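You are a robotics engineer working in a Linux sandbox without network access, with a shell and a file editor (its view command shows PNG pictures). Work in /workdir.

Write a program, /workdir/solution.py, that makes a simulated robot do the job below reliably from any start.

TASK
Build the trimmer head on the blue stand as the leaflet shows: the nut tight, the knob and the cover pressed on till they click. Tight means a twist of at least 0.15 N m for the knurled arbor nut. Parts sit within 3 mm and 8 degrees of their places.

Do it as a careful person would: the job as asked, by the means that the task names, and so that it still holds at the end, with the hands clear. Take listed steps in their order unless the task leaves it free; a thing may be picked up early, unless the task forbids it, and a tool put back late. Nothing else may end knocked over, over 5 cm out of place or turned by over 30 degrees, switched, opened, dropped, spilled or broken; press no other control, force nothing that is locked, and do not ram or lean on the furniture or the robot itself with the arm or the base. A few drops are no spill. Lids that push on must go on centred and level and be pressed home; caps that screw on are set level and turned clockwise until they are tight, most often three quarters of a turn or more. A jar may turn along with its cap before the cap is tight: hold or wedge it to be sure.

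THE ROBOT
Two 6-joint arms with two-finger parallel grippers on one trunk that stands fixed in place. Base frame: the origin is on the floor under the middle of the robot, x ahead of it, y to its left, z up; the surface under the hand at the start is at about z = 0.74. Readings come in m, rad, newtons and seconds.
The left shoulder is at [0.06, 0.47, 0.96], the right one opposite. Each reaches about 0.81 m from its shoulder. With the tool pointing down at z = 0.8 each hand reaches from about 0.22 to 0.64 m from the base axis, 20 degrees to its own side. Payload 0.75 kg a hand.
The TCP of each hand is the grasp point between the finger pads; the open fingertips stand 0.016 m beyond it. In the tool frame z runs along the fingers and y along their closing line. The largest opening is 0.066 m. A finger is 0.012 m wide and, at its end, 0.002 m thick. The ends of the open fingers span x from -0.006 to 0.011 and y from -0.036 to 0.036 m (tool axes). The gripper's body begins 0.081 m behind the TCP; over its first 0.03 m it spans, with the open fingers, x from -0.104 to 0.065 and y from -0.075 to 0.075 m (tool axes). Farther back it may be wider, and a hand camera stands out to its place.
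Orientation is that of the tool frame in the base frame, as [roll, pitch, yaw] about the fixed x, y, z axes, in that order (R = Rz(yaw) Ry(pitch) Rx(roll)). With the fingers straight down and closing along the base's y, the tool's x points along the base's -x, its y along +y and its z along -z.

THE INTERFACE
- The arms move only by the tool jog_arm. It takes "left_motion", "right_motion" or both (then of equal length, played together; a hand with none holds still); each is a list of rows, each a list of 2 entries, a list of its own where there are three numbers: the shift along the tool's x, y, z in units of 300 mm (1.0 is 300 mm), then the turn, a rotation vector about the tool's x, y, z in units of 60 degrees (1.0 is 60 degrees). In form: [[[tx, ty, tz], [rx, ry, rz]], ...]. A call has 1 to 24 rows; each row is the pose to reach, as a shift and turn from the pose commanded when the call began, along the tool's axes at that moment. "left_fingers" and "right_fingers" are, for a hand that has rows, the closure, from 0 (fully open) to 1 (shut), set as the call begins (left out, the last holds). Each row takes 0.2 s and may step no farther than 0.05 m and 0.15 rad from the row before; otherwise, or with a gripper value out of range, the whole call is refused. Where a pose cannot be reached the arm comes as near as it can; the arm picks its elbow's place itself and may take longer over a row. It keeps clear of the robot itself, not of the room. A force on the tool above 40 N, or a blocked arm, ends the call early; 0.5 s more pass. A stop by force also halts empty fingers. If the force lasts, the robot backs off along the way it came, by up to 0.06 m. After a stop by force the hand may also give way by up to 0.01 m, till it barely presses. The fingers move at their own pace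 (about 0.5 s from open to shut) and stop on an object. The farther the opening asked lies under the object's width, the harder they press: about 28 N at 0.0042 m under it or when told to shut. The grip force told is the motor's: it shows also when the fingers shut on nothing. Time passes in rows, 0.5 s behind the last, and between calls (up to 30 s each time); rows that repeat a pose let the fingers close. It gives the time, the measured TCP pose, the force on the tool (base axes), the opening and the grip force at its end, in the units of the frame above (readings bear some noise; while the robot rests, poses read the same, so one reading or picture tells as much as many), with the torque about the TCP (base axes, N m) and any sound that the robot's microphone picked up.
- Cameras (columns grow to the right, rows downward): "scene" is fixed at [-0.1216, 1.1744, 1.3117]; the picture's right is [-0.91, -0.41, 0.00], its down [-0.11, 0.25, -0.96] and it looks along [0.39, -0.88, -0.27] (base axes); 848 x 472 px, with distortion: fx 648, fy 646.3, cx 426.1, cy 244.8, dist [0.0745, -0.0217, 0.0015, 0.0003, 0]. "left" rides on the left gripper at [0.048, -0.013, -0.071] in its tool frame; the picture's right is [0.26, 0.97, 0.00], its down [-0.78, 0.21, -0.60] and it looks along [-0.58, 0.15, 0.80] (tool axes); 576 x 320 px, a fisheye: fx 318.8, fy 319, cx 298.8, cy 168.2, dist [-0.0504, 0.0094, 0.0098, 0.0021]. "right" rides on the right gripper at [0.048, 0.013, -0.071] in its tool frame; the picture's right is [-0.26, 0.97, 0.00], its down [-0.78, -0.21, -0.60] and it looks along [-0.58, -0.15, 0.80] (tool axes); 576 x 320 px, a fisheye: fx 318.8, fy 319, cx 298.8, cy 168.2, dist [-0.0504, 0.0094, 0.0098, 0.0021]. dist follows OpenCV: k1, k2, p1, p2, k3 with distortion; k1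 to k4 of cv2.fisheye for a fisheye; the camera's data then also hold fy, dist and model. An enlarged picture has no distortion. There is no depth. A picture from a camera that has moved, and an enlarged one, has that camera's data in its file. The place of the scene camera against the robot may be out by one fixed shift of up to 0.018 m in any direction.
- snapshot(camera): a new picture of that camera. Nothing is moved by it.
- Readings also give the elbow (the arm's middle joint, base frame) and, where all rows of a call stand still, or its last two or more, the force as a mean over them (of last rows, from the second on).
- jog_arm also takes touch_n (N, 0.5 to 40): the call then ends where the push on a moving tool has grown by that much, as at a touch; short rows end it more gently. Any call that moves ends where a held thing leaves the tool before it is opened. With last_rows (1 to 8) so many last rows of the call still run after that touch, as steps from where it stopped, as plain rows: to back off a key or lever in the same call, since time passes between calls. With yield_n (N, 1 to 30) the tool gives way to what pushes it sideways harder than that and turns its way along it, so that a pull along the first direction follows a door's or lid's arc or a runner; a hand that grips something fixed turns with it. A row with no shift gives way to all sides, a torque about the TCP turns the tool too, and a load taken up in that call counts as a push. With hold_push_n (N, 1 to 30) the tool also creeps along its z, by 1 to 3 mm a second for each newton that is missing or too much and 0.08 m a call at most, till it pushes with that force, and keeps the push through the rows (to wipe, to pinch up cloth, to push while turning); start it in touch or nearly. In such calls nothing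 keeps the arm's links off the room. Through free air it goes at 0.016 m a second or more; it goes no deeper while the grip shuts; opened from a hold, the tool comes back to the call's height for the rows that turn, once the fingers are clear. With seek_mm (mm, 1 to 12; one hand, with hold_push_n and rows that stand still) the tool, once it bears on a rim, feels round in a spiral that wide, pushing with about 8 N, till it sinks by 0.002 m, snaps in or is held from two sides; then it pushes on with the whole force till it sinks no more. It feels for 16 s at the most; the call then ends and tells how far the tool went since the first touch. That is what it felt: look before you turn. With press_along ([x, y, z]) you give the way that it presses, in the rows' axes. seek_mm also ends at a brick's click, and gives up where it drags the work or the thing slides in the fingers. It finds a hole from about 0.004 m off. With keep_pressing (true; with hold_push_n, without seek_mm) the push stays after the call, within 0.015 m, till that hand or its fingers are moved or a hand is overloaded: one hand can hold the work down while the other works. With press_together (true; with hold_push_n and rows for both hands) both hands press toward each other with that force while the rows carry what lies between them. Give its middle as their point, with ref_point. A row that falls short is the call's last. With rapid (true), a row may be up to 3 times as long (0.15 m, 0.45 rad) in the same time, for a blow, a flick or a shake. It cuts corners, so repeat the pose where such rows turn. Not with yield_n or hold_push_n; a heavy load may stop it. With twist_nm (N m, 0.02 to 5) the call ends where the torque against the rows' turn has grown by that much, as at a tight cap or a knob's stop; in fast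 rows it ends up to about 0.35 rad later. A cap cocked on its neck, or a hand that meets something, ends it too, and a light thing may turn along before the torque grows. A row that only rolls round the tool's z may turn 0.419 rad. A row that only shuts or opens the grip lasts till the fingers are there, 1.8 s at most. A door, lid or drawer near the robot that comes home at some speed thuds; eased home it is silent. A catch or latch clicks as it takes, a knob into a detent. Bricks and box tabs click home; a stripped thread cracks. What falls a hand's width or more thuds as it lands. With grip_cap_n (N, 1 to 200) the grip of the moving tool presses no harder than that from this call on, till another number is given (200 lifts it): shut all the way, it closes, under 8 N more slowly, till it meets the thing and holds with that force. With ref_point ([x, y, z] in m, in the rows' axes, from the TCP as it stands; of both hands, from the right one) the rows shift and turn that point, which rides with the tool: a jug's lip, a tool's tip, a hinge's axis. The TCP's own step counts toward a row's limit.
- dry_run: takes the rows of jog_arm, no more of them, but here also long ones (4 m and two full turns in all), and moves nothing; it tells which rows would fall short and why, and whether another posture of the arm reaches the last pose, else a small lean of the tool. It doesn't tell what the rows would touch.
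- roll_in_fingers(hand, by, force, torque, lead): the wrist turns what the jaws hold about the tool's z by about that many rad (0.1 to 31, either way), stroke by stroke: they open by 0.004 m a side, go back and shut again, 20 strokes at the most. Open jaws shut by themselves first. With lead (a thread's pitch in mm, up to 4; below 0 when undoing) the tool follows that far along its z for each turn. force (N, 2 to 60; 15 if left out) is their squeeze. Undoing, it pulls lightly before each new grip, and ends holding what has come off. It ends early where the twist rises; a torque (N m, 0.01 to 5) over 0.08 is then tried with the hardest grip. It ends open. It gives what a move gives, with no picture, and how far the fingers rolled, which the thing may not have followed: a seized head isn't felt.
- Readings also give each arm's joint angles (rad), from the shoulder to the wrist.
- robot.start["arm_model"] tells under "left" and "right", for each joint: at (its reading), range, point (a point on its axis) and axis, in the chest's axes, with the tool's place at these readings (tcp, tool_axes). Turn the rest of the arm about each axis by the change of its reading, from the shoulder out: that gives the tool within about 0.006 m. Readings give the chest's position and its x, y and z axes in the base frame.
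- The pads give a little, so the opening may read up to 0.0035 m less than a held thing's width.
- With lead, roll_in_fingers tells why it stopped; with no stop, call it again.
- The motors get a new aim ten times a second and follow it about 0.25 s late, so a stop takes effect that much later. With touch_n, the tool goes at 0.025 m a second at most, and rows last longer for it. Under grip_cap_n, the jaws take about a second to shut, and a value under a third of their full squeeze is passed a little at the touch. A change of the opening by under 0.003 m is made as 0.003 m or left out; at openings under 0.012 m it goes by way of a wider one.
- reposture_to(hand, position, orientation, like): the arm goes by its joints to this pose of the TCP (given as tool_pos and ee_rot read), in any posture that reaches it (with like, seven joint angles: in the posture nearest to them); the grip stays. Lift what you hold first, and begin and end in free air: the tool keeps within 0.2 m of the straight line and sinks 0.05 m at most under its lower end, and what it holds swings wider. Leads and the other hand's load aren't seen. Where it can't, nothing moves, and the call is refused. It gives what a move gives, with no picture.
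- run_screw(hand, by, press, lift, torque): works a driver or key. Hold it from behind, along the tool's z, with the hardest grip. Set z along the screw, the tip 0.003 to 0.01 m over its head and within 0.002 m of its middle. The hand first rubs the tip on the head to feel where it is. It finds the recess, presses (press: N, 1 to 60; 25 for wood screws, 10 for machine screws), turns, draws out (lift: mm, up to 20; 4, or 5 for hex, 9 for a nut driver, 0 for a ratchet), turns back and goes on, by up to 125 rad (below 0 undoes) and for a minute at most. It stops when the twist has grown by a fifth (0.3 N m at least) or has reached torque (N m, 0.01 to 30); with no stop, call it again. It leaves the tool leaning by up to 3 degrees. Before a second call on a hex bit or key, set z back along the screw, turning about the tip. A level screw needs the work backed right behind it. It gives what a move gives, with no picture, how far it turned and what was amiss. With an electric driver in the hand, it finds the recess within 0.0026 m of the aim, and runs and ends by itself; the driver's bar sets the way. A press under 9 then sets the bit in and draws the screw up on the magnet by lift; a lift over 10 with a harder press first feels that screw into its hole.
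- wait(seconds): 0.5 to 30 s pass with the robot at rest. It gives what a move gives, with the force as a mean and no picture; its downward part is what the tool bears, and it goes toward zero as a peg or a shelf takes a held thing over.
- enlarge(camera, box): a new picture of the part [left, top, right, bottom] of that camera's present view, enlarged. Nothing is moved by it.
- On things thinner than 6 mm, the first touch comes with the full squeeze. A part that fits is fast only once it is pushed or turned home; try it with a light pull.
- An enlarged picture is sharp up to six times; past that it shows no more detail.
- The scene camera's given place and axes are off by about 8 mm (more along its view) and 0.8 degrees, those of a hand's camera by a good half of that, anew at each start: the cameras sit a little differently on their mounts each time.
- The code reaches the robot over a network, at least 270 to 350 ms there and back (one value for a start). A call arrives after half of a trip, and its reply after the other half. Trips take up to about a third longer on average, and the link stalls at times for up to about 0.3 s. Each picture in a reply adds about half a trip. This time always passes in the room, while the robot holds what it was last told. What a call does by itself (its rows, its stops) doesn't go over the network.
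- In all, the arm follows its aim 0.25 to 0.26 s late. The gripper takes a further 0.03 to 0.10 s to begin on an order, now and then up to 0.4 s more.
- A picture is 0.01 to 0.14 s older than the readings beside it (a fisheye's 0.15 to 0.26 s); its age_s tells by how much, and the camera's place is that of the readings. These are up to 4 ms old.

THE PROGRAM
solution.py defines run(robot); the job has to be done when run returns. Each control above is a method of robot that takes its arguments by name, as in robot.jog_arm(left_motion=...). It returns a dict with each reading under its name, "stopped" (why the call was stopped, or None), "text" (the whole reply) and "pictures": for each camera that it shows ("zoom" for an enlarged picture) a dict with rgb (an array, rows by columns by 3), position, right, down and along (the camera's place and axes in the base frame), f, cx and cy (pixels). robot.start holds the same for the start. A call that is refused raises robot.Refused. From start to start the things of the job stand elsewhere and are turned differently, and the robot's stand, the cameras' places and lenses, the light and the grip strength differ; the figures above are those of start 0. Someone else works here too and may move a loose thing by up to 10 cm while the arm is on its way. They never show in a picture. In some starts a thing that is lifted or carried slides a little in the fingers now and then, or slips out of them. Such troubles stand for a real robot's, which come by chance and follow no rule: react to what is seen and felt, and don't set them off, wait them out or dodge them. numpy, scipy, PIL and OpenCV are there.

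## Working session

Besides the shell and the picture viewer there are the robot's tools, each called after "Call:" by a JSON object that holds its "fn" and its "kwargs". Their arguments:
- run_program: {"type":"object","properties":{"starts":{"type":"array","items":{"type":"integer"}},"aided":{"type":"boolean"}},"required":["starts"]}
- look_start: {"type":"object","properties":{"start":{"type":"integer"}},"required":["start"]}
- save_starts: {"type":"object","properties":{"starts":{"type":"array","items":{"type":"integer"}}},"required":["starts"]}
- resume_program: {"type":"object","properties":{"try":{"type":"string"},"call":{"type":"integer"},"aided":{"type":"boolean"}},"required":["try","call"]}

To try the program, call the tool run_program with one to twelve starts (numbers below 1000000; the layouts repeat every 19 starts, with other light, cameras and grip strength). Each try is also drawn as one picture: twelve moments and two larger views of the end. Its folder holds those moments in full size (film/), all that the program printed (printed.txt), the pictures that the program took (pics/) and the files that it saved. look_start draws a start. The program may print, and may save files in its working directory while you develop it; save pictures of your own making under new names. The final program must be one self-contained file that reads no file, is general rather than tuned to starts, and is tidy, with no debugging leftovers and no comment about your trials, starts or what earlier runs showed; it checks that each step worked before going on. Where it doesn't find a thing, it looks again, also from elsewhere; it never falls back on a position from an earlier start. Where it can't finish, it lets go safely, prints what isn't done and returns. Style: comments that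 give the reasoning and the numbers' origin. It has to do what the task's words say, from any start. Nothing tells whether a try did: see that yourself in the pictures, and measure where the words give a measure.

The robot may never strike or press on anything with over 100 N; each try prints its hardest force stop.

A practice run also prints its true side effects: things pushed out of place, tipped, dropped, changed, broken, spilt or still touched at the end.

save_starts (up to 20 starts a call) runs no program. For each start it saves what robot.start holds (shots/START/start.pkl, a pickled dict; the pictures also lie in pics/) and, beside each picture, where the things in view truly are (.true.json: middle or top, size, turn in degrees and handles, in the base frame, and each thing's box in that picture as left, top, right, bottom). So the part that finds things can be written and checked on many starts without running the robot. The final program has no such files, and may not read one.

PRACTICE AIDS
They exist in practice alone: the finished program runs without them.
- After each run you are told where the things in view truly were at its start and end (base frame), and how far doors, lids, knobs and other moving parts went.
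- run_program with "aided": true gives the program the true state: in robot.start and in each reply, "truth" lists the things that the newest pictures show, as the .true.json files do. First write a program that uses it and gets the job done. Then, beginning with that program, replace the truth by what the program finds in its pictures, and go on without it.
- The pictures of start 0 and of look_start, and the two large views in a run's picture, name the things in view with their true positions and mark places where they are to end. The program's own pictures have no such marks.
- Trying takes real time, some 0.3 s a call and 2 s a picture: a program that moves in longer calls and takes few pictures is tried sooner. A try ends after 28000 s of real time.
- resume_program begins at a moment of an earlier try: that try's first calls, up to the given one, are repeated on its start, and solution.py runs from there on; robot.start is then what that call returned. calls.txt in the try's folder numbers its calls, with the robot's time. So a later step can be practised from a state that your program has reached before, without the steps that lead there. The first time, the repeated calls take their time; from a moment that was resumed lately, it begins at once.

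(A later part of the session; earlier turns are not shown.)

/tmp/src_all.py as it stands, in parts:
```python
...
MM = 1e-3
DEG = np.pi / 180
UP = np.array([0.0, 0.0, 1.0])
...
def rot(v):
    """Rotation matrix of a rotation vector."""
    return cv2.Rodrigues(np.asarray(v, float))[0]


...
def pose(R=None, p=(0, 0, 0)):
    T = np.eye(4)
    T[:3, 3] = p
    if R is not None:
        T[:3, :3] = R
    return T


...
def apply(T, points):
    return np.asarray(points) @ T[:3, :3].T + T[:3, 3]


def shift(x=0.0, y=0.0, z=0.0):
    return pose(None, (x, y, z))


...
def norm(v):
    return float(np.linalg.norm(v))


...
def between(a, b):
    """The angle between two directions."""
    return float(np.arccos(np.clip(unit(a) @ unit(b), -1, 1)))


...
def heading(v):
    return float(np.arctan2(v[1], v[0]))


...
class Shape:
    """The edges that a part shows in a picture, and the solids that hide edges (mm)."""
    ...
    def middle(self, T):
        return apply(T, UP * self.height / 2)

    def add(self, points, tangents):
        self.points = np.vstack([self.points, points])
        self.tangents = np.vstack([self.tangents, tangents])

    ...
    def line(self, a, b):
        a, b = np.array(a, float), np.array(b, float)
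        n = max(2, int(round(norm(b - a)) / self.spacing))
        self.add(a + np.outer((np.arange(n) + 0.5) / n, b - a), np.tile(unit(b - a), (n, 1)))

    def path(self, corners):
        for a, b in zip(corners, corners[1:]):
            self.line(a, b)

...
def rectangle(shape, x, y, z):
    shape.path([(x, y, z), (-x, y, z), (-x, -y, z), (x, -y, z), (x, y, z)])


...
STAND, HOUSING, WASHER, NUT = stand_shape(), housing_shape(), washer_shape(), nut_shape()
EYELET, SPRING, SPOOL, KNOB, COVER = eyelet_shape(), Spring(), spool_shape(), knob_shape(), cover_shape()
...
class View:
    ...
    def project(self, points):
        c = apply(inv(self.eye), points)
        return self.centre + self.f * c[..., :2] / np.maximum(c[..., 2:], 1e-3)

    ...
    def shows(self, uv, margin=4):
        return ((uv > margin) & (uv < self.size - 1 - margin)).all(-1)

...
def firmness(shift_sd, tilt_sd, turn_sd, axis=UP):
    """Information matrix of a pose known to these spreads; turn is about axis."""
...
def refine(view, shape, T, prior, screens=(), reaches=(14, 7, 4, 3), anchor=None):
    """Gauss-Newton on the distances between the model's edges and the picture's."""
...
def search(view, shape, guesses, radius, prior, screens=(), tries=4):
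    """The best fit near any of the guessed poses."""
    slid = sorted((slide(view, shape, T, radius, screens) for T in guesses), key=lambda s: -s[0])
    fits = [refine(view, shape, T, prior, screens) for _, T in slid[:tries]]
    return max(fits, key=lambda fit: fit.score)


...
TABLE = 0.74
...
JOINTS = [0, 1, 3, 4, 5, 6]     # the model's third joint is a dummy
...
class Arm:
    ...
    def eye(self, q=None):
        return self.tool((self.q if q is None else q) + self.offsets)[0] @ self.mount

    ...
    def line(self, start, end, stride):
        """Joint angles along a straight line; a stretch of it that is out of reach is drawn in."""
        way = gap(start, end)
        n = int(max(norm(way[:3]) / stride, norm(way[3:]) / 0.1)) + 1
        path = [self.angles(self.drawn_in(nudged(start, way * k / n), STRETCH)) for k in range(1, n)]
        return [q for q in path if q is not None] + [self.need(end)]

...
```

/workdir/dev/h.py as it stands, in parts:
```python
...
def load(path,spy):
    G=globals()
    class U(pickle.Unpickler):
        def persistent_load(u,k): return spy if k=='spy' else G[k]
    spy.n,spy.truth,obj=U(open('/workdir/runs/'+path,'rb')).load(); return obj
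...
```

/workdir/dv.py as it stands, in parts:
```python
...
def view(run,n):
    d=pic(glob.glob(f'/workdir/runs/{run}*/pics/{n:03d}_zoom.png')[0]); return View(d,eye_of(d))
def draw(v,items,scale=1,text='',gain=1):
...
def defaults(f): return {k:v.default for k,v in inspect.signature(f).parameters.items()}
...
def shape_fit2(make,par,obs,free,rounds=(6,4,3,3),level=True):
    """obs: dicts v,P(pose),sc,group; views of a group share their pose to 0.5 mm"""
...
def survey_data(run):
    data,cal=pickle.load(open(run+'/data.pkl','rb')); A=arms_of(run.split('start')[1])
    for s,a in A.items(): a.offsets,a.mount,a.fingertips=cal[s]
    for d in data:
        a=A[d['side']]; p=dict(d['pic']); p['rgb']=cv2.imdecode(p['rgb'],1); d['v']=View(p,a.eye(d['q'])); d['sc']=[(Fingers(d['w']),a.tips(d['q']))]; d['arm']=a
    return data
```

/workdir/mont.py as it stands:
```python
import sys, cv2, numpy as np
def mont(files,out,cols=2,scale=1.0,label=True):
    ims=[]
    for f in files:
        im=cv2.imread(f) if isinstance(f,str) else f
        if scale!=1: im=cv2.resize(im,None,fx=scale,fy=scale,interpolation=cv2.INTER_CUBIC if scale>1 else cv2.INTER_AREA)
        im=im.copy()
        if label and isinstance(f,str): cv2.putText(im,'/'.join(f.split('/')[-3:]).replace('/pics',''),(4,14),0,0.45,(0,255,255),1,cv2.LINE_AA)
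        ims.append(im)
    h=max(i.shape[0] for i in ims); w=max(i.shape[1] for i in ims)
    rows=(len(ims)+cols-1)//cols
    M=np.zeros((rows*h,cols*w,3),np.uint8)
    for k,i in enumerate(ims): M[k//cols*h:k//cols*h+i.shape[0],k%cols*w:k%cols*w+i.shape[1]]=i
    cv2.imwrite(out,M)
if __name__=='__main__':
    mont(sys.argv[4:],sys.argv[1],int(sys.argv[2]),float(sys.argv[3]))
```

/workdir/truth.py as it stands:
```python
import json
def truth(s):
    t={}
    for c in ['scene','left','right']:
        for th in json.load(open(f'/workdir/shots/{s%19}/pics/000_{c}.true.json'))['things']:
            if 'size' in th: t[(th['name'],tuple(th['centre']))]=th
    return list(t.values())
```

View /workdir/v/a.png

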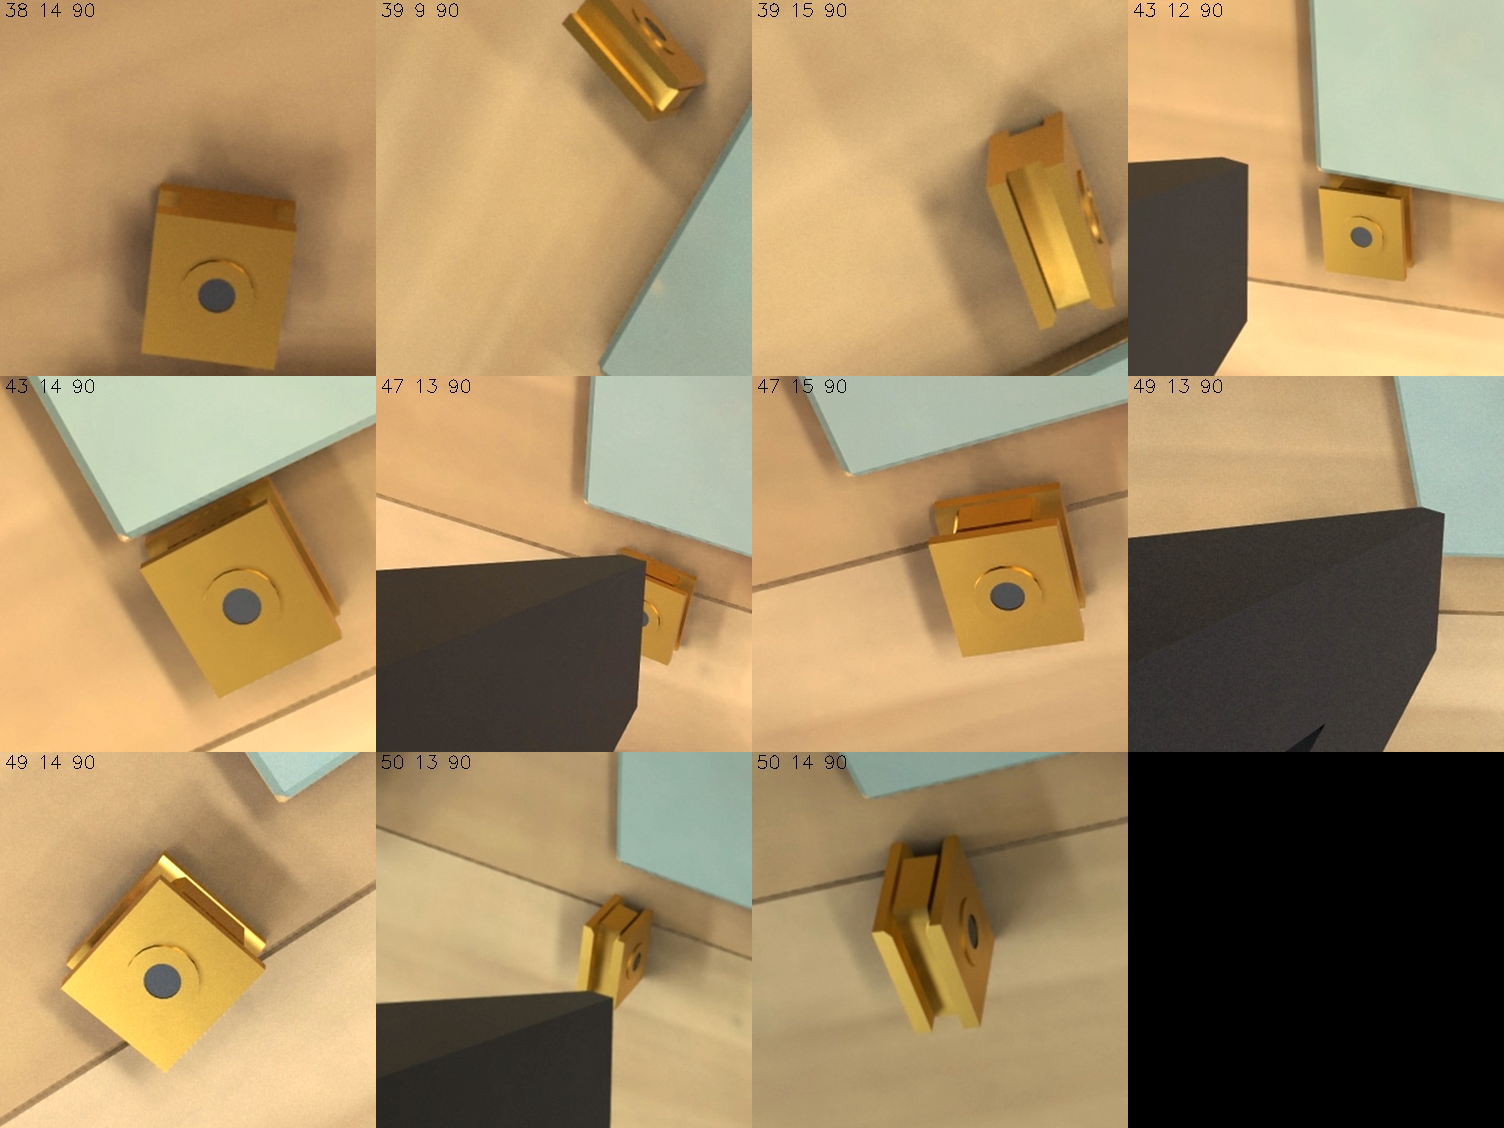

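```bash
cd /workdir && cat dev/m3.py; ls runs; for r in runs/025* runs/026*; do echo $r; cut -c1-170 $r/printed.txt | tail -28; done; python3 -c "import numpy,cv2,scipy,sys;print(numpy.__version__,cv2.__version__,scipy.__version__,sys.version)"
```

```text
def run(robot):
    t0=time.time(); arms,truth=collect(robot); print('real',time.time()-t0,time.time()%10000)
    spy=Spy(robot); spy.truth['stand']=truth['arbor stand']; log=[]
    for a in arms: a.robot=spy
    play=Arm.play
    def logged(a,aims,**k):
        r=play(a,aims,**k); log.append((a.side,a.aim.copy(),a.q.copy(),a.force,a.moment,a.tool(a.q)[1],r)); return r
    Arm.play=logged
    a=arms[1]
    for _ in range(3):
        T=spy.T(STAND)
        a.travel(a.gaze(STAND.middle(T),.2)); T=level(see(a,STAND,spy.T(STAND),.02).T)
        G=shift(*T[:3,3])@grasp_pose(a.bearing(T[:3,3]),.4,(0,0,23),3)
        a.travel(shift(z=.05)@G); f=see(a,STAND,T); T=level(f.T)
        if f.score>.5: break
    G=shift(*T[:3,3])@grasp_pose(a.bearing(T[:3,3]),.4,(0,0,23),3)
    a.line_to(G); a.grip(0); tell(a,'grip')
    for k in range(1,7):
        a.follow([a.need(shift(-.02*k)@G)]*3,learn=False); tell(a,'pull %s'%mm(gap(G,a.tips())))
    a.grip(0); tell(a); a.grip(OPEN); a.line_to(shift(z=.05)@a.tips()); a.look(T[:3,3],.1); T2=level(see(a,STAND,spy.T(STAND)).T); st(spy,'stand')
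    G=pose(hand_down(0,.5),T2[:3,3]+[-.07,0,.008]); a.travel(G); tell(a)
    for k in range(1,6):
        a.follow([a.need(shift(.012*k)@G)]*3,learn=False); tell(a,'push %s'%mm(gap(G,a.tips())))
    a.line_to(shift(-.015)@a.tips()); a.travel(a.parked()); a.zoom((288,90),280)
    pickle.dump(log,open('log.pkl','wb')); print('real',time.time()-t0)
002_start2
003_start15
004_start15
005_start15
006_start15
006_start3
007_start0
007_start11
007_start18
008_start15
009_start13
009_start3
010_start3
011_start3
012_start24
012_start31
013_start10
014_start10
015_start10
016_start10
017_start10
018_start10
019_start10
020_start10
021_start10
022_start10
023_start10
024_start10
025_start10
026_start10
027_start22
027_start27
028_start38
028_start39
028_start40
028_start42
028_start43
028_start44
028_start45
028_start47
028_start49
028_start50
028_start52
028_start55
runs/025_start10
  truth spool [[[0.375, 0.075, 0.807], -79.0, 0]]
  truth spring [[[0.374, 0.074, 0.792], 131.0, 0]]
  see 21 spool  0.83 n442 d [ 2.4 -0.6 -0.8 -0.1  0.2 -0. ]
  see 22 knob  0.33 n179 d [ 5.6 -3.6  1.   0.1 -0.1  0. ]
  see 23 knob  0.25 n162 d [-0.1 -0.1 -0.5 -0.2 -0.4 -0. ]
  see 24 knob  0.35 n179 d [ 5.5 -3.5  1.  -0.2 -0.3  0. ]
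  see 25 knob  0.28 n157 d [ 0.3 -0.4 -1.1 -0.2 -0.2  0. ]
  see 26 knob  0.38 n178 d [ 6.1 -2.7 -1.2  0.2  1.   0. ]
  see 27 knob  0.29 n157 d [ 1.3 -0.2 -0.9 -0.1  0.   0. ]
Traceback (most recent call last):
  File "solution.py", line 1064, in run
    H=pick(a,KNOB,0,round_grasp(a,10,5,.4),.056)
  File "solution.py", line 953, in pick
    a.line_to(shift(z=.008)@T@G); a.line_up(T@G,play=.7*MM,tries=3); a.line_to(T@G); print('  grasp miss',mm(gap(T@G,a.tips())))
    ~~~~~~~~~^^^^^^^^^^^^^^^^^^^
  File "solution.py", line 735, in line_to
    return self.follow(self.line(self.tips(), T, stride), **options)
                       ~~~~~~~~~^^^^^^^^^^^^^^^^^^^^^^^^
  File "solution.py", line 732, in line
    return [q for q in path if q is not None] + [self.need(end)]
                                                 ~~~~~~~~~^^^^^
  File "solution.py", line 715, in need
    raise Trouble(f"the {self.side} arm does not reach {np.round(T[:3, 3], 3)}")
<run_path>.Trouble: the right arm does not reach [ 0.3 -0.2  0.8]
runs/026_start10
   push [ 5.5  8.5 -1.6] [-4.1 -7.3 23.2] 0.0 []
   push [ 4.9 10.6 -1.4] [-6.2 -9.4 25.4] 0.0 []
   push [ 6.6 11.8 -1.3] [-4.  -5.4 27.2] 0.0 []
  see 13 knob  0.87 n151 d [-0.3 -1.6  1.3 -0.2  0.1  0. ]
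  truth knob [[[0.381, 0.062, 0.835], -160.0, 0]]
  truth spool [[[0.381, 0.062, 0.807], -74.0, 0]]
  see 14 cover  0.90 n455 d [ 5.1 -0.7 -1.6 -0.2  0.4 -0. ]
  see 15 cover  0.89 n398 d [-0.1  0.6 -0.5 -0.1  0.  -0. ]
  grasp miss [-0.9  0.1 -0.4  0.1  0.1  0.1]
  [214] grip tip [ 443.9 -228.6  760.1] lead [6.6 4.7 9.5] F [-2.2 -0.8  2.9] M [23.  6.  8.] w 50.2 33.1  
  [215] up tip [ 444.1 -230.6  807.8] lead [ 8.1  7.  17.3] F [ 1.  -0.4 -4.4] M [ 5. -9.  1.] w 50.2 33.0  
  see 16 cover held 0.79 n361 d [-0.   0.  -0.2 -0.  -0.1 -0. ]
  cover stretch 0.543 [-0.2  3.9 37.4] | [ 0.6  0.2 32.1] 1.3 | [ 1.7  0.3 25.9] 0.9 | [ 1.5  0.4 19.9] 0.6 | [ 0.9 -0.  13.6] 0.6 | [ 1.5 -0.2  5.3] 1.8 | [0.8 1.  2.2] 
   push [ 0.3  0.7 -0.2] [0.5 0.1 8.9] 50.2 []
   push [ 0.4  0.8 -0.1] [-4.5 -7.3 10.3] 50.2 []
   push [ 0.5  1.1 -0.2] [-4.1 -7.5 14. ] 50.2 []
   push [ 0.7  1.7 -0. ] [-6.1 -8.5 16.1] 50.2 []
   push [2.  3.8 0.1] [-11.5 -15.9  16. ] 50.3 []
   push [2.6 4.6 0.2] [-5.9 -9.8 20.2] 50.2 []
   push [3.8 7.2 0.7] [-10.4 -17.8  20.7] 50.2 []
   push [4.2 7.7 0.6] [ -7.3 -11.5  23.9] 50.2 []
   push [4.4 8.2 0.1] [ -9.6 -16.3  25.9] 50.2 ['heard: snap']
   push [5.6 9.8 0.3] [-15.4 -21.6  27.1] 50.2 []
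  see 17 cover  0.58 n392 d [-0.3  0.7  1.  -0.2  0.2 -0. ]
  truth cover [[[0.382, 0.064, 0.817], -76.0, 0]]
  truth knob [[[0.383, 0.064, 0.835], -164.0, 0]]
  truth spool [[[0.383, 0.064, 0.807], -78.0, 0]]
  truth housing [[[0.382, 0.064, 0.791], 121.0, 0]]
2.3.5 4.12.0 1.16.1 3.13.15 (main, Aug  5 2026, 12:25:43) [GCC 15.3.0]
```

```bash
cd /workdir && for r in runs/027*; do echo $r; cut -c1-190 $r/printed.txt | tail -22; done; python3 mont.py v/a.png 3 .8 runs/025_start10/o_02[23].jpg runs/026_start10/o_017.jpg
```

```text
runs/027_start22
0.83 [3.3 0.9 0.6 0.9 0.2 0.4 0.4 0.2 0.1 0.2 0.1]
0.82 [3.3 0.9 0.6 0.9 0.2 0.4 0.5 0.2 0.2 0.  0.2 0.9]
real 106.68142199516296 4974.1802315711975
  see 1 stand  0.80 n641 d [-6.9  6.2 -0.4  0.1 -0.   0.6]
  see 2 stand  0.81 n593 d [ 0.   0.9  0.   0.  -0.  -0. ]
  [6] grip tip [472.5 -27.9 759.9] lead [ 6.9  4.2 17.5] F [ 1.1 -0.1 -0.2] M [ 8. 32. 25.] w 41.3 32.5  
  [7] pull [-7.9 -5.4 -0.7  0.4 -0.5 -1.3] tip [464.  -33.4 759.5] lead [-8.4 13.4 22.6] F [12.9  8.7 -6. ] M [  3. -11.   2.] w 40.8 32.1  
  [8] pull [-20.3 -11.9  -1.7   0.3  -0.6  -2.5] tip [451.6 -39.9 758.5] lead [-16.2  19.8  22.5] F [13.1  6.2 -6.7] M [  4.  -9. -15.] w 40.8 32.5  
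  [9] pull [-36.  -16.9  -2.9   0.2  -0.4  -2.8] tip [435.9 -44.9 757.3] lead [-20.9  24.8  22.7] F [11.6  3.9 -0.1] M [  2. -22. -11.] w 40.8 31.9  
  [10] pull [-54.1 -19.   -2.8   0.   -0.4  -3.4] tip [417.8 -47.  757.3] lead [-23.   26.8  21.8] F [12.1  1.8  0.7] M [ 10. -14.  -6.] w 40.8 32.1  
  [11] pull [-73.2 -19.8  -2.6   0.   -0.2  -3.5] tip [398.7 -47.8 757.6] lead [-24.3  27.6  20.7] F [ 9.8  0.3 -0.9] M [15.  1.  5.] w 40.8 31.6  
  [12] pull [-93.6 -18.8  -2.5  -0.3  -0.2  -3.6] tip [378.3 -46.8 757.7] lead [-24.3  26.5  19.8] F [ 9.8  1.2 -0.6] M [19.  4. -2.] w 41.0 32.4  
  [13]  tip [376.1 -46.1 757.4] lead [ 7.2  5.6 13.6] F [-1.5 -1.3 -0.5] M [23. 27. 28.] w 40.8 31.5  
  see 3 stand  0.82 n628 d [-6.7  6.5 -1.   0.  -0.   0.6]
  truth stand [[[0.388, -0.048, 0.766], 93.0, 0]]
  [18]  tip [311.6 -38.8 748.1] lead [0.7 7.8 8.2] F [-0.9 -5.2  1.9] M [-6.  3. -3.] w 65.8 0.1  
  [19] push [ 9.9  1.5 -0.1  0.3  0.3 -0.1] tip [321.1 -40.  747.2] lead [7.6 4.1 8.3] F [-3.  -5.3  1.7] M [ 6.  0. -4.] w 65.8 0.8  
  [20] push [ 9.6  1.5 -3.8 -0.5  0.9  0.3] tip [320.9 -40.  743.5] lead [20.4  3.8 12.7] F [-11.1  -9.6   3.9] M [ -6.   5. -28.] w 66.0 0.9  
  [21] push [14.8  4.2 -5.  -0.6  1.3  0.9] tip [326.1 -37.3 742.3] lead [27.2  1.  14. ] F [-11.6  -9.6   3.1] M [-22.   8. -43.] w 66.0 0.6  
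  [22] push [22.6  7.3 -5.3 -0.5  1.5  1.3] tip [333.9 -34.2 742. ] lead [31.6 -2.2 14.5] F [-14.   -9.1   5.4] M [  4.  19. -28.] w 66.0 1.0  
  [23] push [34.4 10.2 -5.1 -0.2  1.2  2. ] tip [345.7 -31.3 742.2] lead [32.1 -5.2 14.5] F [-12.2  -7.4   3.7] M [ -7.  17. -13.] w 66.0 1.1  
real 155.8274383544922
runs/027_start27
0.86 [0.2 0.1 0.5 1.2 0.2 0.2 0.2 0.4 0.7 0.4 0.4]
0.82 [0.2 0.1 0.5 1.2 0.2 0.2 0.2 0.4 0.8 0.3 0.4 0.2]
real 110.09860968589783 4977.6067571640015
  see 1 stand  0.58 n655 d [ 0.5  1.5  4.2 -0.3  0.8 -0.5]
  see 2 stand  0.58 n562 d [ 0.9  1.2 -2.7 -0.1  0.6  0.4]
  [6] grip tip [490.8 -18.6 760.7] lead [ 3.7  6.2 17.6] F [ 0.5 -0.2 -0.2] M [  0. -21.  13.] w 41.0 32.6  
  [7] pull [-9.1 -9.  -1.7  0.1 -0.3 -1.6] tip [483.1 -25.5 760.4] lead [-8.1 16.8 24.5] F [13.5  9.3 -6.7] M [ -1.  -4. -15.] w 41.0 31.1  
  [8] pull [-21.  -15.2  -2.5  -0.1  -0.4  -2.3] tip [471.1 -31.7 759.6] lead [-16.2  22.8  24.2] F [14.2  5.9 -6.4] M [ -8. -15. -14.] w 40.7 30.5  
  [9] pull [-69.9   0.5  -4.1  -0.5   0.6   0.1] tip [422.2 -16.  757.9] lead [ 4.2  5.6 14.9] F [-1.6 -2.6 -0.7] M [ 2. -3. -3.] w 0.0 23.3 stopped in row 3 (right hand): the held thing lef
  [10] pull [-81.9  -0.8  -2.8  -0.2   0.2   0.3] tip [410.3 -17.3 759.3] lead [ 3.5  8.4 22.5] F [ 5.2  6.2 -3.8] M [-4.  8.  6.] w 0.0 23.3  
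  [11] pull [-101.1    0.    -2.9   -0.2    0.2    0.4] tip [391.1 -16.4 759.2] lead [ 2.4  7.5 21.6] F [ 5.   6.7 -2.8] M [-9.  5.  3.] w 0.0 23.1  
  [12] pull [-120.2   -1.5   -2.5   -0.1    0.3    0.4] tip [371.9 -18.  759.5] lead [ 1.3  9.  20.5] F [ 3.3  4.9 -3.4] M [-2.  3.  4.] w 0.0 23.2  
  [13]  tip [371.9 -17.7 759.6] lead [ 3.6  5.6 13.3] F [ 0.5  0.2 -0.4] M [ 6. -1. -5.] w 0.0 23.4  
  see 3 stand  0.84 n415 d [ 3.   2.3 -1.4 -0.  -0.   3.6]
  truth stand [[[0.465, -0.028, 0.766], -108.0, 0]]
  [19]  tip [398.1 -22.5 747.6] lead [ 1.1  6.5 10.6] F [-1.8 -4.9  2.6] M [-6.  7.  0.] w 65.4 0.1  
  [20] push [ 9.8  1.1 -1.4  0.1  0.3 -0.1] tip [407.7 -24.6 745.5] lead [ 7.8  1.8 12. ] F [-5.1 -6.   2.6] M [ 4. -4. -4.] w 65.7 0.5  
  [21] push [ 9.7  1.6 -2.4 -0.5  1.1 -0. ] tip [407.7 -24.2 744.4] lead [19.6  0.9 13. ] F [-11.9 -12.3   6.3] M [-15.  -4. -33.] w 66.1 1.3  
  [22] push [13.8  7.5 -5.  -0.8  1.1  0.9] tip [411.8 -18.2 741.8] lead [28.3 -4.4 16.3] F [-18.  -13.7   9.4] M [ -4.  21. -30.] w 66.1 1.3  
  [23] push [19.  13.  -5.1 -0.7  1.2  1.6] tip [417.  -12.8 741.8] lead [ 35.1 -10.   16.5] F [-17.6 -11.3   7.9] M [-11.  12. -31.] w 66.1 1.5  
  [24] push [26.2 17.8 -5.2 -0.5  1.4  2.4] tip [424.2  -7.9 741.7] lead [ 39.8 -14.9  16.9] F [-18.8 -12.    7.8] M [  2.  22. -17.] w 66.1 1.5  
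real 157.57691740989685
```

View /workdir/v/a.png

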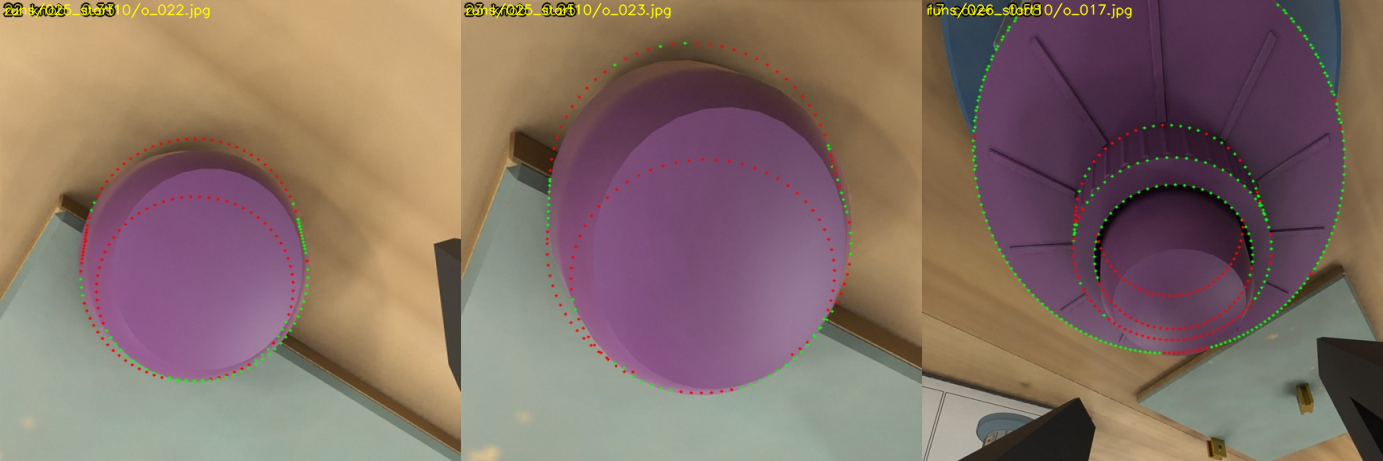

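```bash
cd /workdir && cat > t3.py <<'E'
from dv import *
def tints(view):
    L=np.log(cv2.GaussianBlur(view.rgb,(0,0),.7).astype(np.float32)+8)
    F=np.array([L[...,0]-L[...,1],L[...,2]-L[...,1],L.mean(2)])
    wood=(F[0]>.1)&(F[1]<-.2)&(F[1]>-.7)
    return F-np.median(F[:,wood],1)[:,None,None]
def rough(l): return np.abs(l-cv2.medianBlur(l,5))
COL=dict(brass=lambda r,b,l:(b<-.2)|((l>.15)&(r<-.08)&(b<.1)),
 purple=lambda r,b,l:(r>-.05)&(b>.48), blue=lambda r,b,l:(r<-.3)&(b>.42),
 grey=lambda r,b,l:(b>.285)&(b<.43)&(r>-.3)&(r<-.1)&(l>-1.1), black=lambda r,b,l:(b>.2)&(r<-.1)&(l<-.5),
 green=lambda r,b,l:np.hypot(r+.28,b-.23)<.055,
 wire=lambda r,b,l:(rough(l)>.08)&(r<-.05)&(b>.1)&(b<.43))
C=dict(stand='blue',housing='grey',washer='grey',nut='brass',eyelet='brass',spring='wire',spool='black',knob='purple',cover='purple')
SH={s.name:s for s in(STAND,HOUSING,WASHER,NUT,EYELET,SPRING,SPOOL,KNOB,COVER)}
G=np.mgrid[.1:.9:.002,-.7:.7:.002].transpose(1,2,0)
def fmask(d):
    v=d['v']; m=np.ones((576,576),np.uint8); F,T=d['sc'][0]
    for s in -1,1:
        P=np.array([(x,s*(F.half+y),-b) for b in(0,62) for x in(-7-.345*b,7+.35*b) for y in(.097*b-2,3+.43*b)])*MM+[0,0,.002]
        cv2.fillConvexPoly(m,cv2.convexHull(np.clip(v.project(apply(T,P)),-1e4,1e4).astype(np.int32)),0)
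    return m
def top(v,img,z):
    uv=v.project(np.dstack([G,np.full(G.shape[:2],z)])).astype(np.float32)
    return cv2.remap(img.astype(np.float32),uv,None,cv2.INTER_LINEAR)
def clues(d,sh):
    v=d['v']; m=COL[C[sh.name]](*d['t'])*d['m']
    t=top(v,m,TABLE+.006+sh.height/2); s=sh.extent*.6/.002
    dog=cv2.GaussianBlur(t,(0,0),s)-cv2.GaussianBlur(t,(0,0),2*s)
    pk=(dog==cv2.dilate(dog,np.ones((7,7))))&(dog>.03)
    return sorted(zip(dog[pk],map(tuple,G[pk])),reverse=True)
if __name__=='__main__':
  from collections import defaultdict
  R=defaultdict(list); ims=[]
  for run in sorted(glob.glob('runs/028_*'))+glob.glob('runs/027_*'):
    D=[d for d in survey_data(run) if d['tag']=='survey']; best=defaultdict(list)
    for d in D:
        d['t']=tints(d['v']); d['m']=fmask(d); v=d['v']
        im=v.rgb[:,:,::-1]//3
        for k,c in dict(green=(0,120,0),grey=(200,200,200),black=(0,0,120),brass=(0,220,255),purple=(200,0,200),blue=(255,100,0),wire=(0,0,255)).items(): im[COL[k](*d['t'])&(d['m']>0)]=c
        ims.append(im)
        for k,ts in D[-1]['truth'].items():
            n=k.split()[-1]
            if n not in SH: continue
            cl=None
            for t in ts:
                c=np.array(t['centre']); uv=v.project(c)
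                if not v.shows(uv,15) or not d['m'][int(uv[1]),int(uv[0])]: continue
                cl=cl or clues(d,SH[n]); hit=[(i,s,norm(np.array(p)-c[:2])) for i,(s,p) in enumerate(cl) if norm(np.array(p)-c[:2])<.012+SH[n].radius*.5]
                best[n,tuple(c)].append(hit[0] if hit else (99,0,0))
    for (n,c),h in best.items(): R[n].append(max(h,key=lambda x:x[1]))
  for n,h in R.items(): print(n,len(h),' '.join('%d/%.2f/%d'%(a,b,c*1e3) for a,b,c in h))
  mont(ims[18:42],'v/a.png',6,.5)
E
time python3 t3.py
```

```text
stand 14 0/0.32/36 0/0.33/27 0/0.32/7 0/0.33/32 0/0.32/16 0/0.34/29 0/0.31/17 0/0.32/12 0/0.32/8 0/0.32/11 0/0.32/34 0/0.33/30 0/0.33/16 0/0.33/4
eyelet 28 1/0.29/4 1/0.33/8 1/0.30/5 0/0.41/10 2/0.23/8 1/0.29/8 0/0.35/3 1/0.21/3 0/0.40/8 0/0.38/3 2/0.17/7 0/0.39/5 2/0.17/1 0/0.27/3 0/0.29/7 0/0.41/13 0/0.39/7 2/0.21/2 0/0.42/9 1/0.33/5 2/0.32/10 0/0.35/15 2/0.18/1 0/0.34/3 2/0.19/12 1/0.36/9 0/0.38/6 0/0.38/1
nut 14 0/0.38/12 0/0.42/5 0/0.35/6 0/0.41/3 1/0.42/5 2/0.38/7 0/0.37/3 0/0.40/3 0/0.40/5 0/0.43/8 0/0.31/1 0/0.32/3 0/0.41/12 1/0.36/2
housing 14 0/0.44/15 0/0.42/4 0/0.45/13 0/0.44/8 0/0.43/8 0/0.43/3 0/0.42/1 0/0.43/5 0/0.43/8 0/0.43/5 0/0.43/3 0/0.43/1 0/0.44/12 0/0.42/11
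washer 14 0/0.38/9 1/0.37/5 1/0.35/11 0/0.34/3 1/0.35/6 0/0.36/8 0/0.36/2 1/0.35/4 1/0.37/5 2/0.34/5 0/0.39/9 0/0.36/3 1/0.40/13 1/0.35/9
spring 14 1/0.07/2 1/0.11/6 1/0.07/2 3/0.11/8 0/0.19/14 1/0.21/4 2/0.10/9 1/0.09/12 1/0.06/5 1/0.06/5 2/0.16/2 1/0.19/2 0/0.19/8 2/0.13/5
spool 14 0/0.41/10 0/0.38/6 0/0.40/2 0/0.39/10 0/0.40/1 0/0.40/6 0/0.42/5 0/0.40/8 0/0.41/6 0/0.40/4 0/0.40/7 0/0.41/2 0/0.41/10 0/0.42/4
knob 14 0/0.44/5 1/0.43/3 0/0.45/7 0/0.44/2 0/0.42/4 0/0.43/2 1/0.43/4 0/0.43/8 0/0.43/1 0/0.43/4 0/0.43/1 0/0.43/0 1/0.44/5 0/0.45/6
cover 14 0/0.32/11 0/0.31/3 0/0.34/6 0/0.34/5 0/0.33/8 0/0.35/10 0/0.31/7 0/0.44/8 0/0.43/5 0/0.34/12 0/0.31/6 0/0.32/6 0/0.34/10 0/0.38/9
real	0m11.340s
user	0m11.582s
sys	0m0.277s
```

View /workdir/v/a.png

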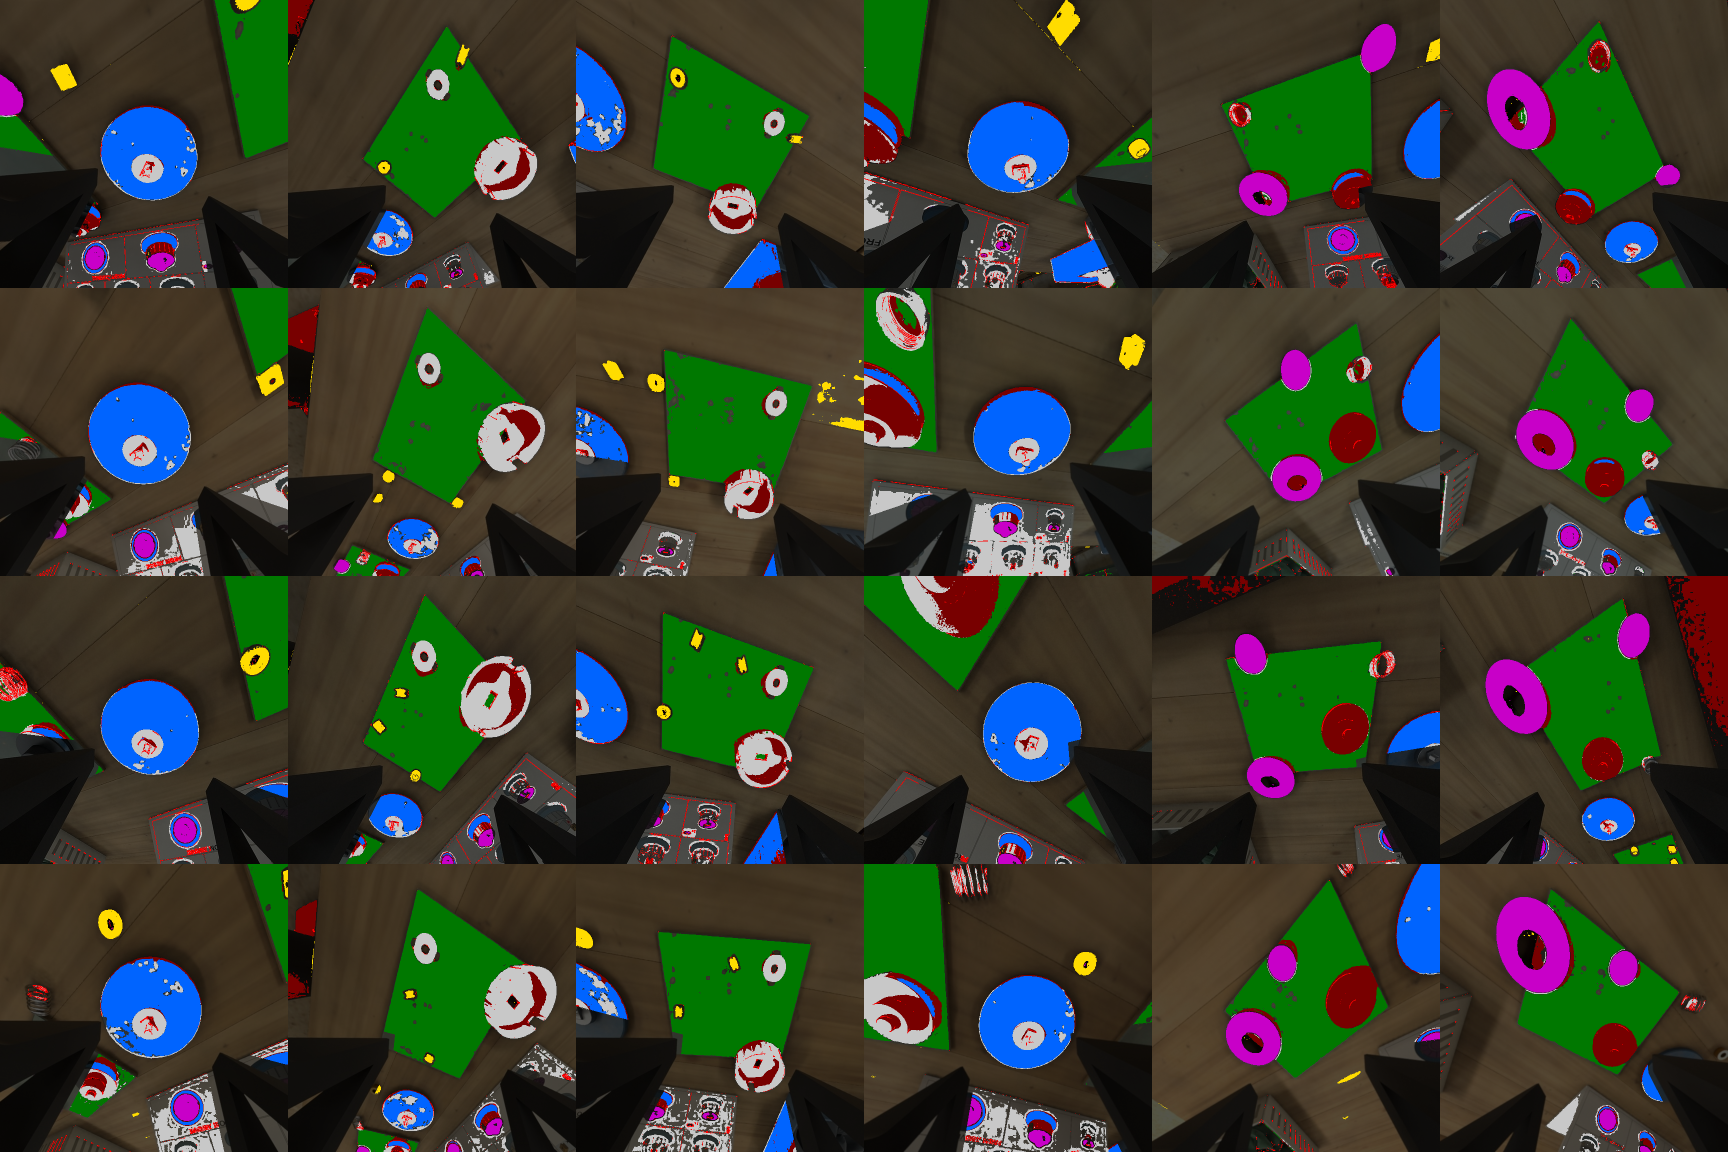

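```bash
cd /workdir
cat > t4.py <<'E'
from dv import *
def eyelet(bx=3.4,bz=2.5,wy=4.7,wz=2.,wx=2.45,gx=2.45,gy=6.,w0=0.):
    s = Shape("eyelet", 0.9, fold=2)
    a = np.arange(20) * np.pi / 10
    for i in 1, -1:
        s.line((i*5,-9,20),(i*5,9,20)); s.line((-gx,i*gy,20),(gx,i*gy,20))
        s.path([(i*5,-9,0),(i*5,9,0),(i*bx,9,0),(i*bx,-9,0),(i*5,-9,0)])
        for j in 1, -1:
            s.path([(i*5,j*9,0),(i*5,j*9,20),(i*gx,j*9,20),(i*gx,j*gy,20)])
            s.path([(i*gx,j*9,20),(i*gx,j*9,bz),(i*bx,j*9,0)])
        for r in 2.4, 4.8:
            s.add(np.c_[np.full(20, i * 5.65), r * np.cos(a), 10 + r * np.sin(a)],np.c_[0 * a, -np.sin(a), np.cos(a)])
    rectangle(s,wx,wy,w0)
    s.boxes = [((-5, -9, 0), (-bx, 9, 20)), ((bx, -9, 0), (5, 9, 20)),((-5, -9, bz), (-gx, 9, 20)), ((gx, -9, bz), (5, 9, 20)), ((-5, -gy, wz+.5), (5, gy, 20)),((-wx,-wy,w0),(wx,wy,20))]
    return s
if __name__=='__main__':
  E=eyelet(); FL=shift(z=.01)@pose(rot([np.pi,0,0]))@shift(z=-.01); obs=[]
  for run in sorted(glob.glob('runs/028_*')):
    for i,d in enumerate(survey_data(run)):
        if isinstance(d['tag'],str) or 'eyelet' not in d['tag'][0]: continue
        t=d['tag'][1]; v=d['v']; t0=time.time()
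        gs=[pose(rot(UP*k*np.pi/12)@R,t['centre'])@shift(z=-.01) for R in(np.eye(3),rot([0,np.pi/2,0]),rot([np.pi/2,0,0])) for k in range(12)]
        pr=firmness(.005,.1,.2)
        f=search(v,E,gs,.018,pr,d['sc']); f=refine(v,E,f.T,pr,d['sc'],(4,3)); g=refine(v,E,f.T@FL,pr,d['sc'],(4,3))
        if g.score>f.score: f,g=g,f
        print(run[-2:],i,t['tilt'],'%.2f %.2f n%d tilt %.0f dz %.1f  %.1fs'%(f.score,g.score,f.count,between(f.T[:3,2],UP)/DEG,(E.middle(f.T)[2]-t['centre'][2])*1e3,time.time()-t0))
        if t['tilt']>3 and f.count>100: obs.append(dict(v=v,P=f.T,sc=d['sc'],group=len(obs)))
  p=shape_fit2(eyelet,defaults(eyelet),obs,['bx','bz','wy','wx','w0'])
  mont([draw(o['v'],[(eyelet(**p),o['P'],o['sc'])],1.5)[150:750,150:750] for o in obs],'v/a.png',4,.75)
E
python3 t4.py; python3 - <<'E'
from dv import *
def ik(T,sh,h):
    W=T[:3,3]-.19975*T[:3,2]-sh; L1=np.hypot(.05955,.3); b=np.arctan2(.05955,.3)
    bend=np.arccos((W@W-L1**2-.09)/(.6*L1)); w=heading(W); q1=np.arctan2(norm(W[:2]),W[2])-np.arctan2(.3*np.sin(bend),L1+.3*np.cos(bend))-b; q2=bend+b
    M=rot([0,-q1-q2,0])@rot([0,0,-w])@T[:3,:3]
    return np.array([h*w,q1,q2,h*np.arctan2(M[1,2],M[0,2]),np.arccos(M[2,2]),h*np.arctan2(M[2,1],-M[2,0])])
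E=[]
for s in range(19):
    r=pickle.load(open(f'shots/{s}/start.pkl','rb'))
    for side,h in(('left',-1),('right',1)):
        T=pose(Rotation.from_euler('xyz',r[side+'_ee_rot']).as_matrix(),r[side+'_tool_pos'])
        E.append(ik(T,np.array([.06,-h*.47,.96]),h)-np.array(r[side+'_joint angles'])[JOINTS])
print(np.mean(E,0),np.std(E,0)); print(r['pictures']['left'].keys(), r['pictures']['left']['f'],r['pictures']['left']['fy'])
print({tuple(t['size']) for s in range(19) for t in truth(s) if 'board' in t['name'] or 'leaf' in t['name'] or 'basket' in t['name']})
print([(t['name'][:2],t['yaw']) for s in range(6) for t in truth(s) if t['name'] in('housing board','clamp washer')])
E
```

```text
38 10 0 0.00 0.00 n0 tilt 0 dz 0.0  0.3s
38 14 90 0.79 0.67 n282 tilt 90 dz 1.1  0.6s
39 9 90 0.70 0.65 n311 tilt 90 dz -1.2  0.6s
39 10 0 0.68 0.50 n273 tilt 0 dz -0.5  0.6s
39 15 90 0.66 0.52 n280 tilt 90 dz -0.1  0.6s
40 10 0 0.81 0.61 n270 tilt 0 dz -0.1  0.6s
42 12 0 0.72 0.53 n279 tilt 0 dz 1.9  0.6s
43 12 90 0.64 0.63 n259 tilt 91 dz -2.6  0.6s
43 14 90 0.64 0.63 n259 tilt 89 dz -0.6  0.5s
44 10 0 0.80 0.62 n277 tilt 1 dz -2.0  0.6s
45 10 0 0.71 0.46 n159 tilt 0 dz -0.0  0.5s
45 11 0 0.76 0.58 n269 tilt 0 dz 0.9  0.6s
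47 10 0 0.70 0.54 n296 tilt 3 dz -0.8  0.6s
47 13 90 0.69 0.69 n171 tilt 89 dz -1.4  0.6s
47 15 90 0.72 0.66 n306 tilt 90 dz -2.1  0.6s
49 9 0 0.79 0.61 n277 tilt 0 dz -1.2  0.6s
49 13 90 0.00 0.00 n0 tilt 0 dz 0.0  0.3s
49 14 90 0.82 0.75 n304 tilt 90 dz -1.2  0.6s
50 10 0 0.75 0.57 n272 tilt 0 dz -0.8  0.6s
50 13 90 0.72 0.67 n291 tilt 90 dz -3.4  0.6s
50 14 90 0.73 0.68 n315 tilt 90 dz -0.7  0.6s
52 10 0 0.77 0.59 n271 tilt 0 dz -2.2  0.6s
52 12 0 0.84 0.64 n274 tilt 0 dz -2.1  0.6s
55 10 0 0.75 0.74 n131 tilt 89 dz 0.4  0.6s
bx=3.28(±0.04), bz=2.50(±1.41), wy=5.18(±0.08), wx=2.49(±0.05), w0=0.00(±0.04)
scores 0.79 0.70 0.66 0.64 0.64 0.67 0.73 0.82 0.73 0.78 z [0.7463, 0.7478, 0.7491, 0.7407, 0.7443, 0.7447, 0.743, 0.7439, 0.7461, 0.7486]
[ 0.      0.     -0.     -0.0006 -0.0004  0.0008] [0.0007 0.0009 0.001  0.0008 0.001  0.0008]
dict_keys(['position', 'right', 'down', 'along', 'f', 'cx', 'cy', 'fy', 'dist', 'model', 'age_s', 'rgb']) 318.8 319.0
{(0.42, 0.193, 0.265), (0.22, 0.18, 0.009), (0.22, 0.18, 0.017), (0.24, 0.265, 0.09)}
[('cl', -114.0), ('ho', -114.0), ('cl', -92.0), ('ho', -92.0), ('cl', -120.0), ('ho', -120.0), ('cl', -86.0), ('ho', -86.0), ('cl', -86.0), ('ho', -86.0), ('cl', -77.0), ('ho', -77.0)]
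```

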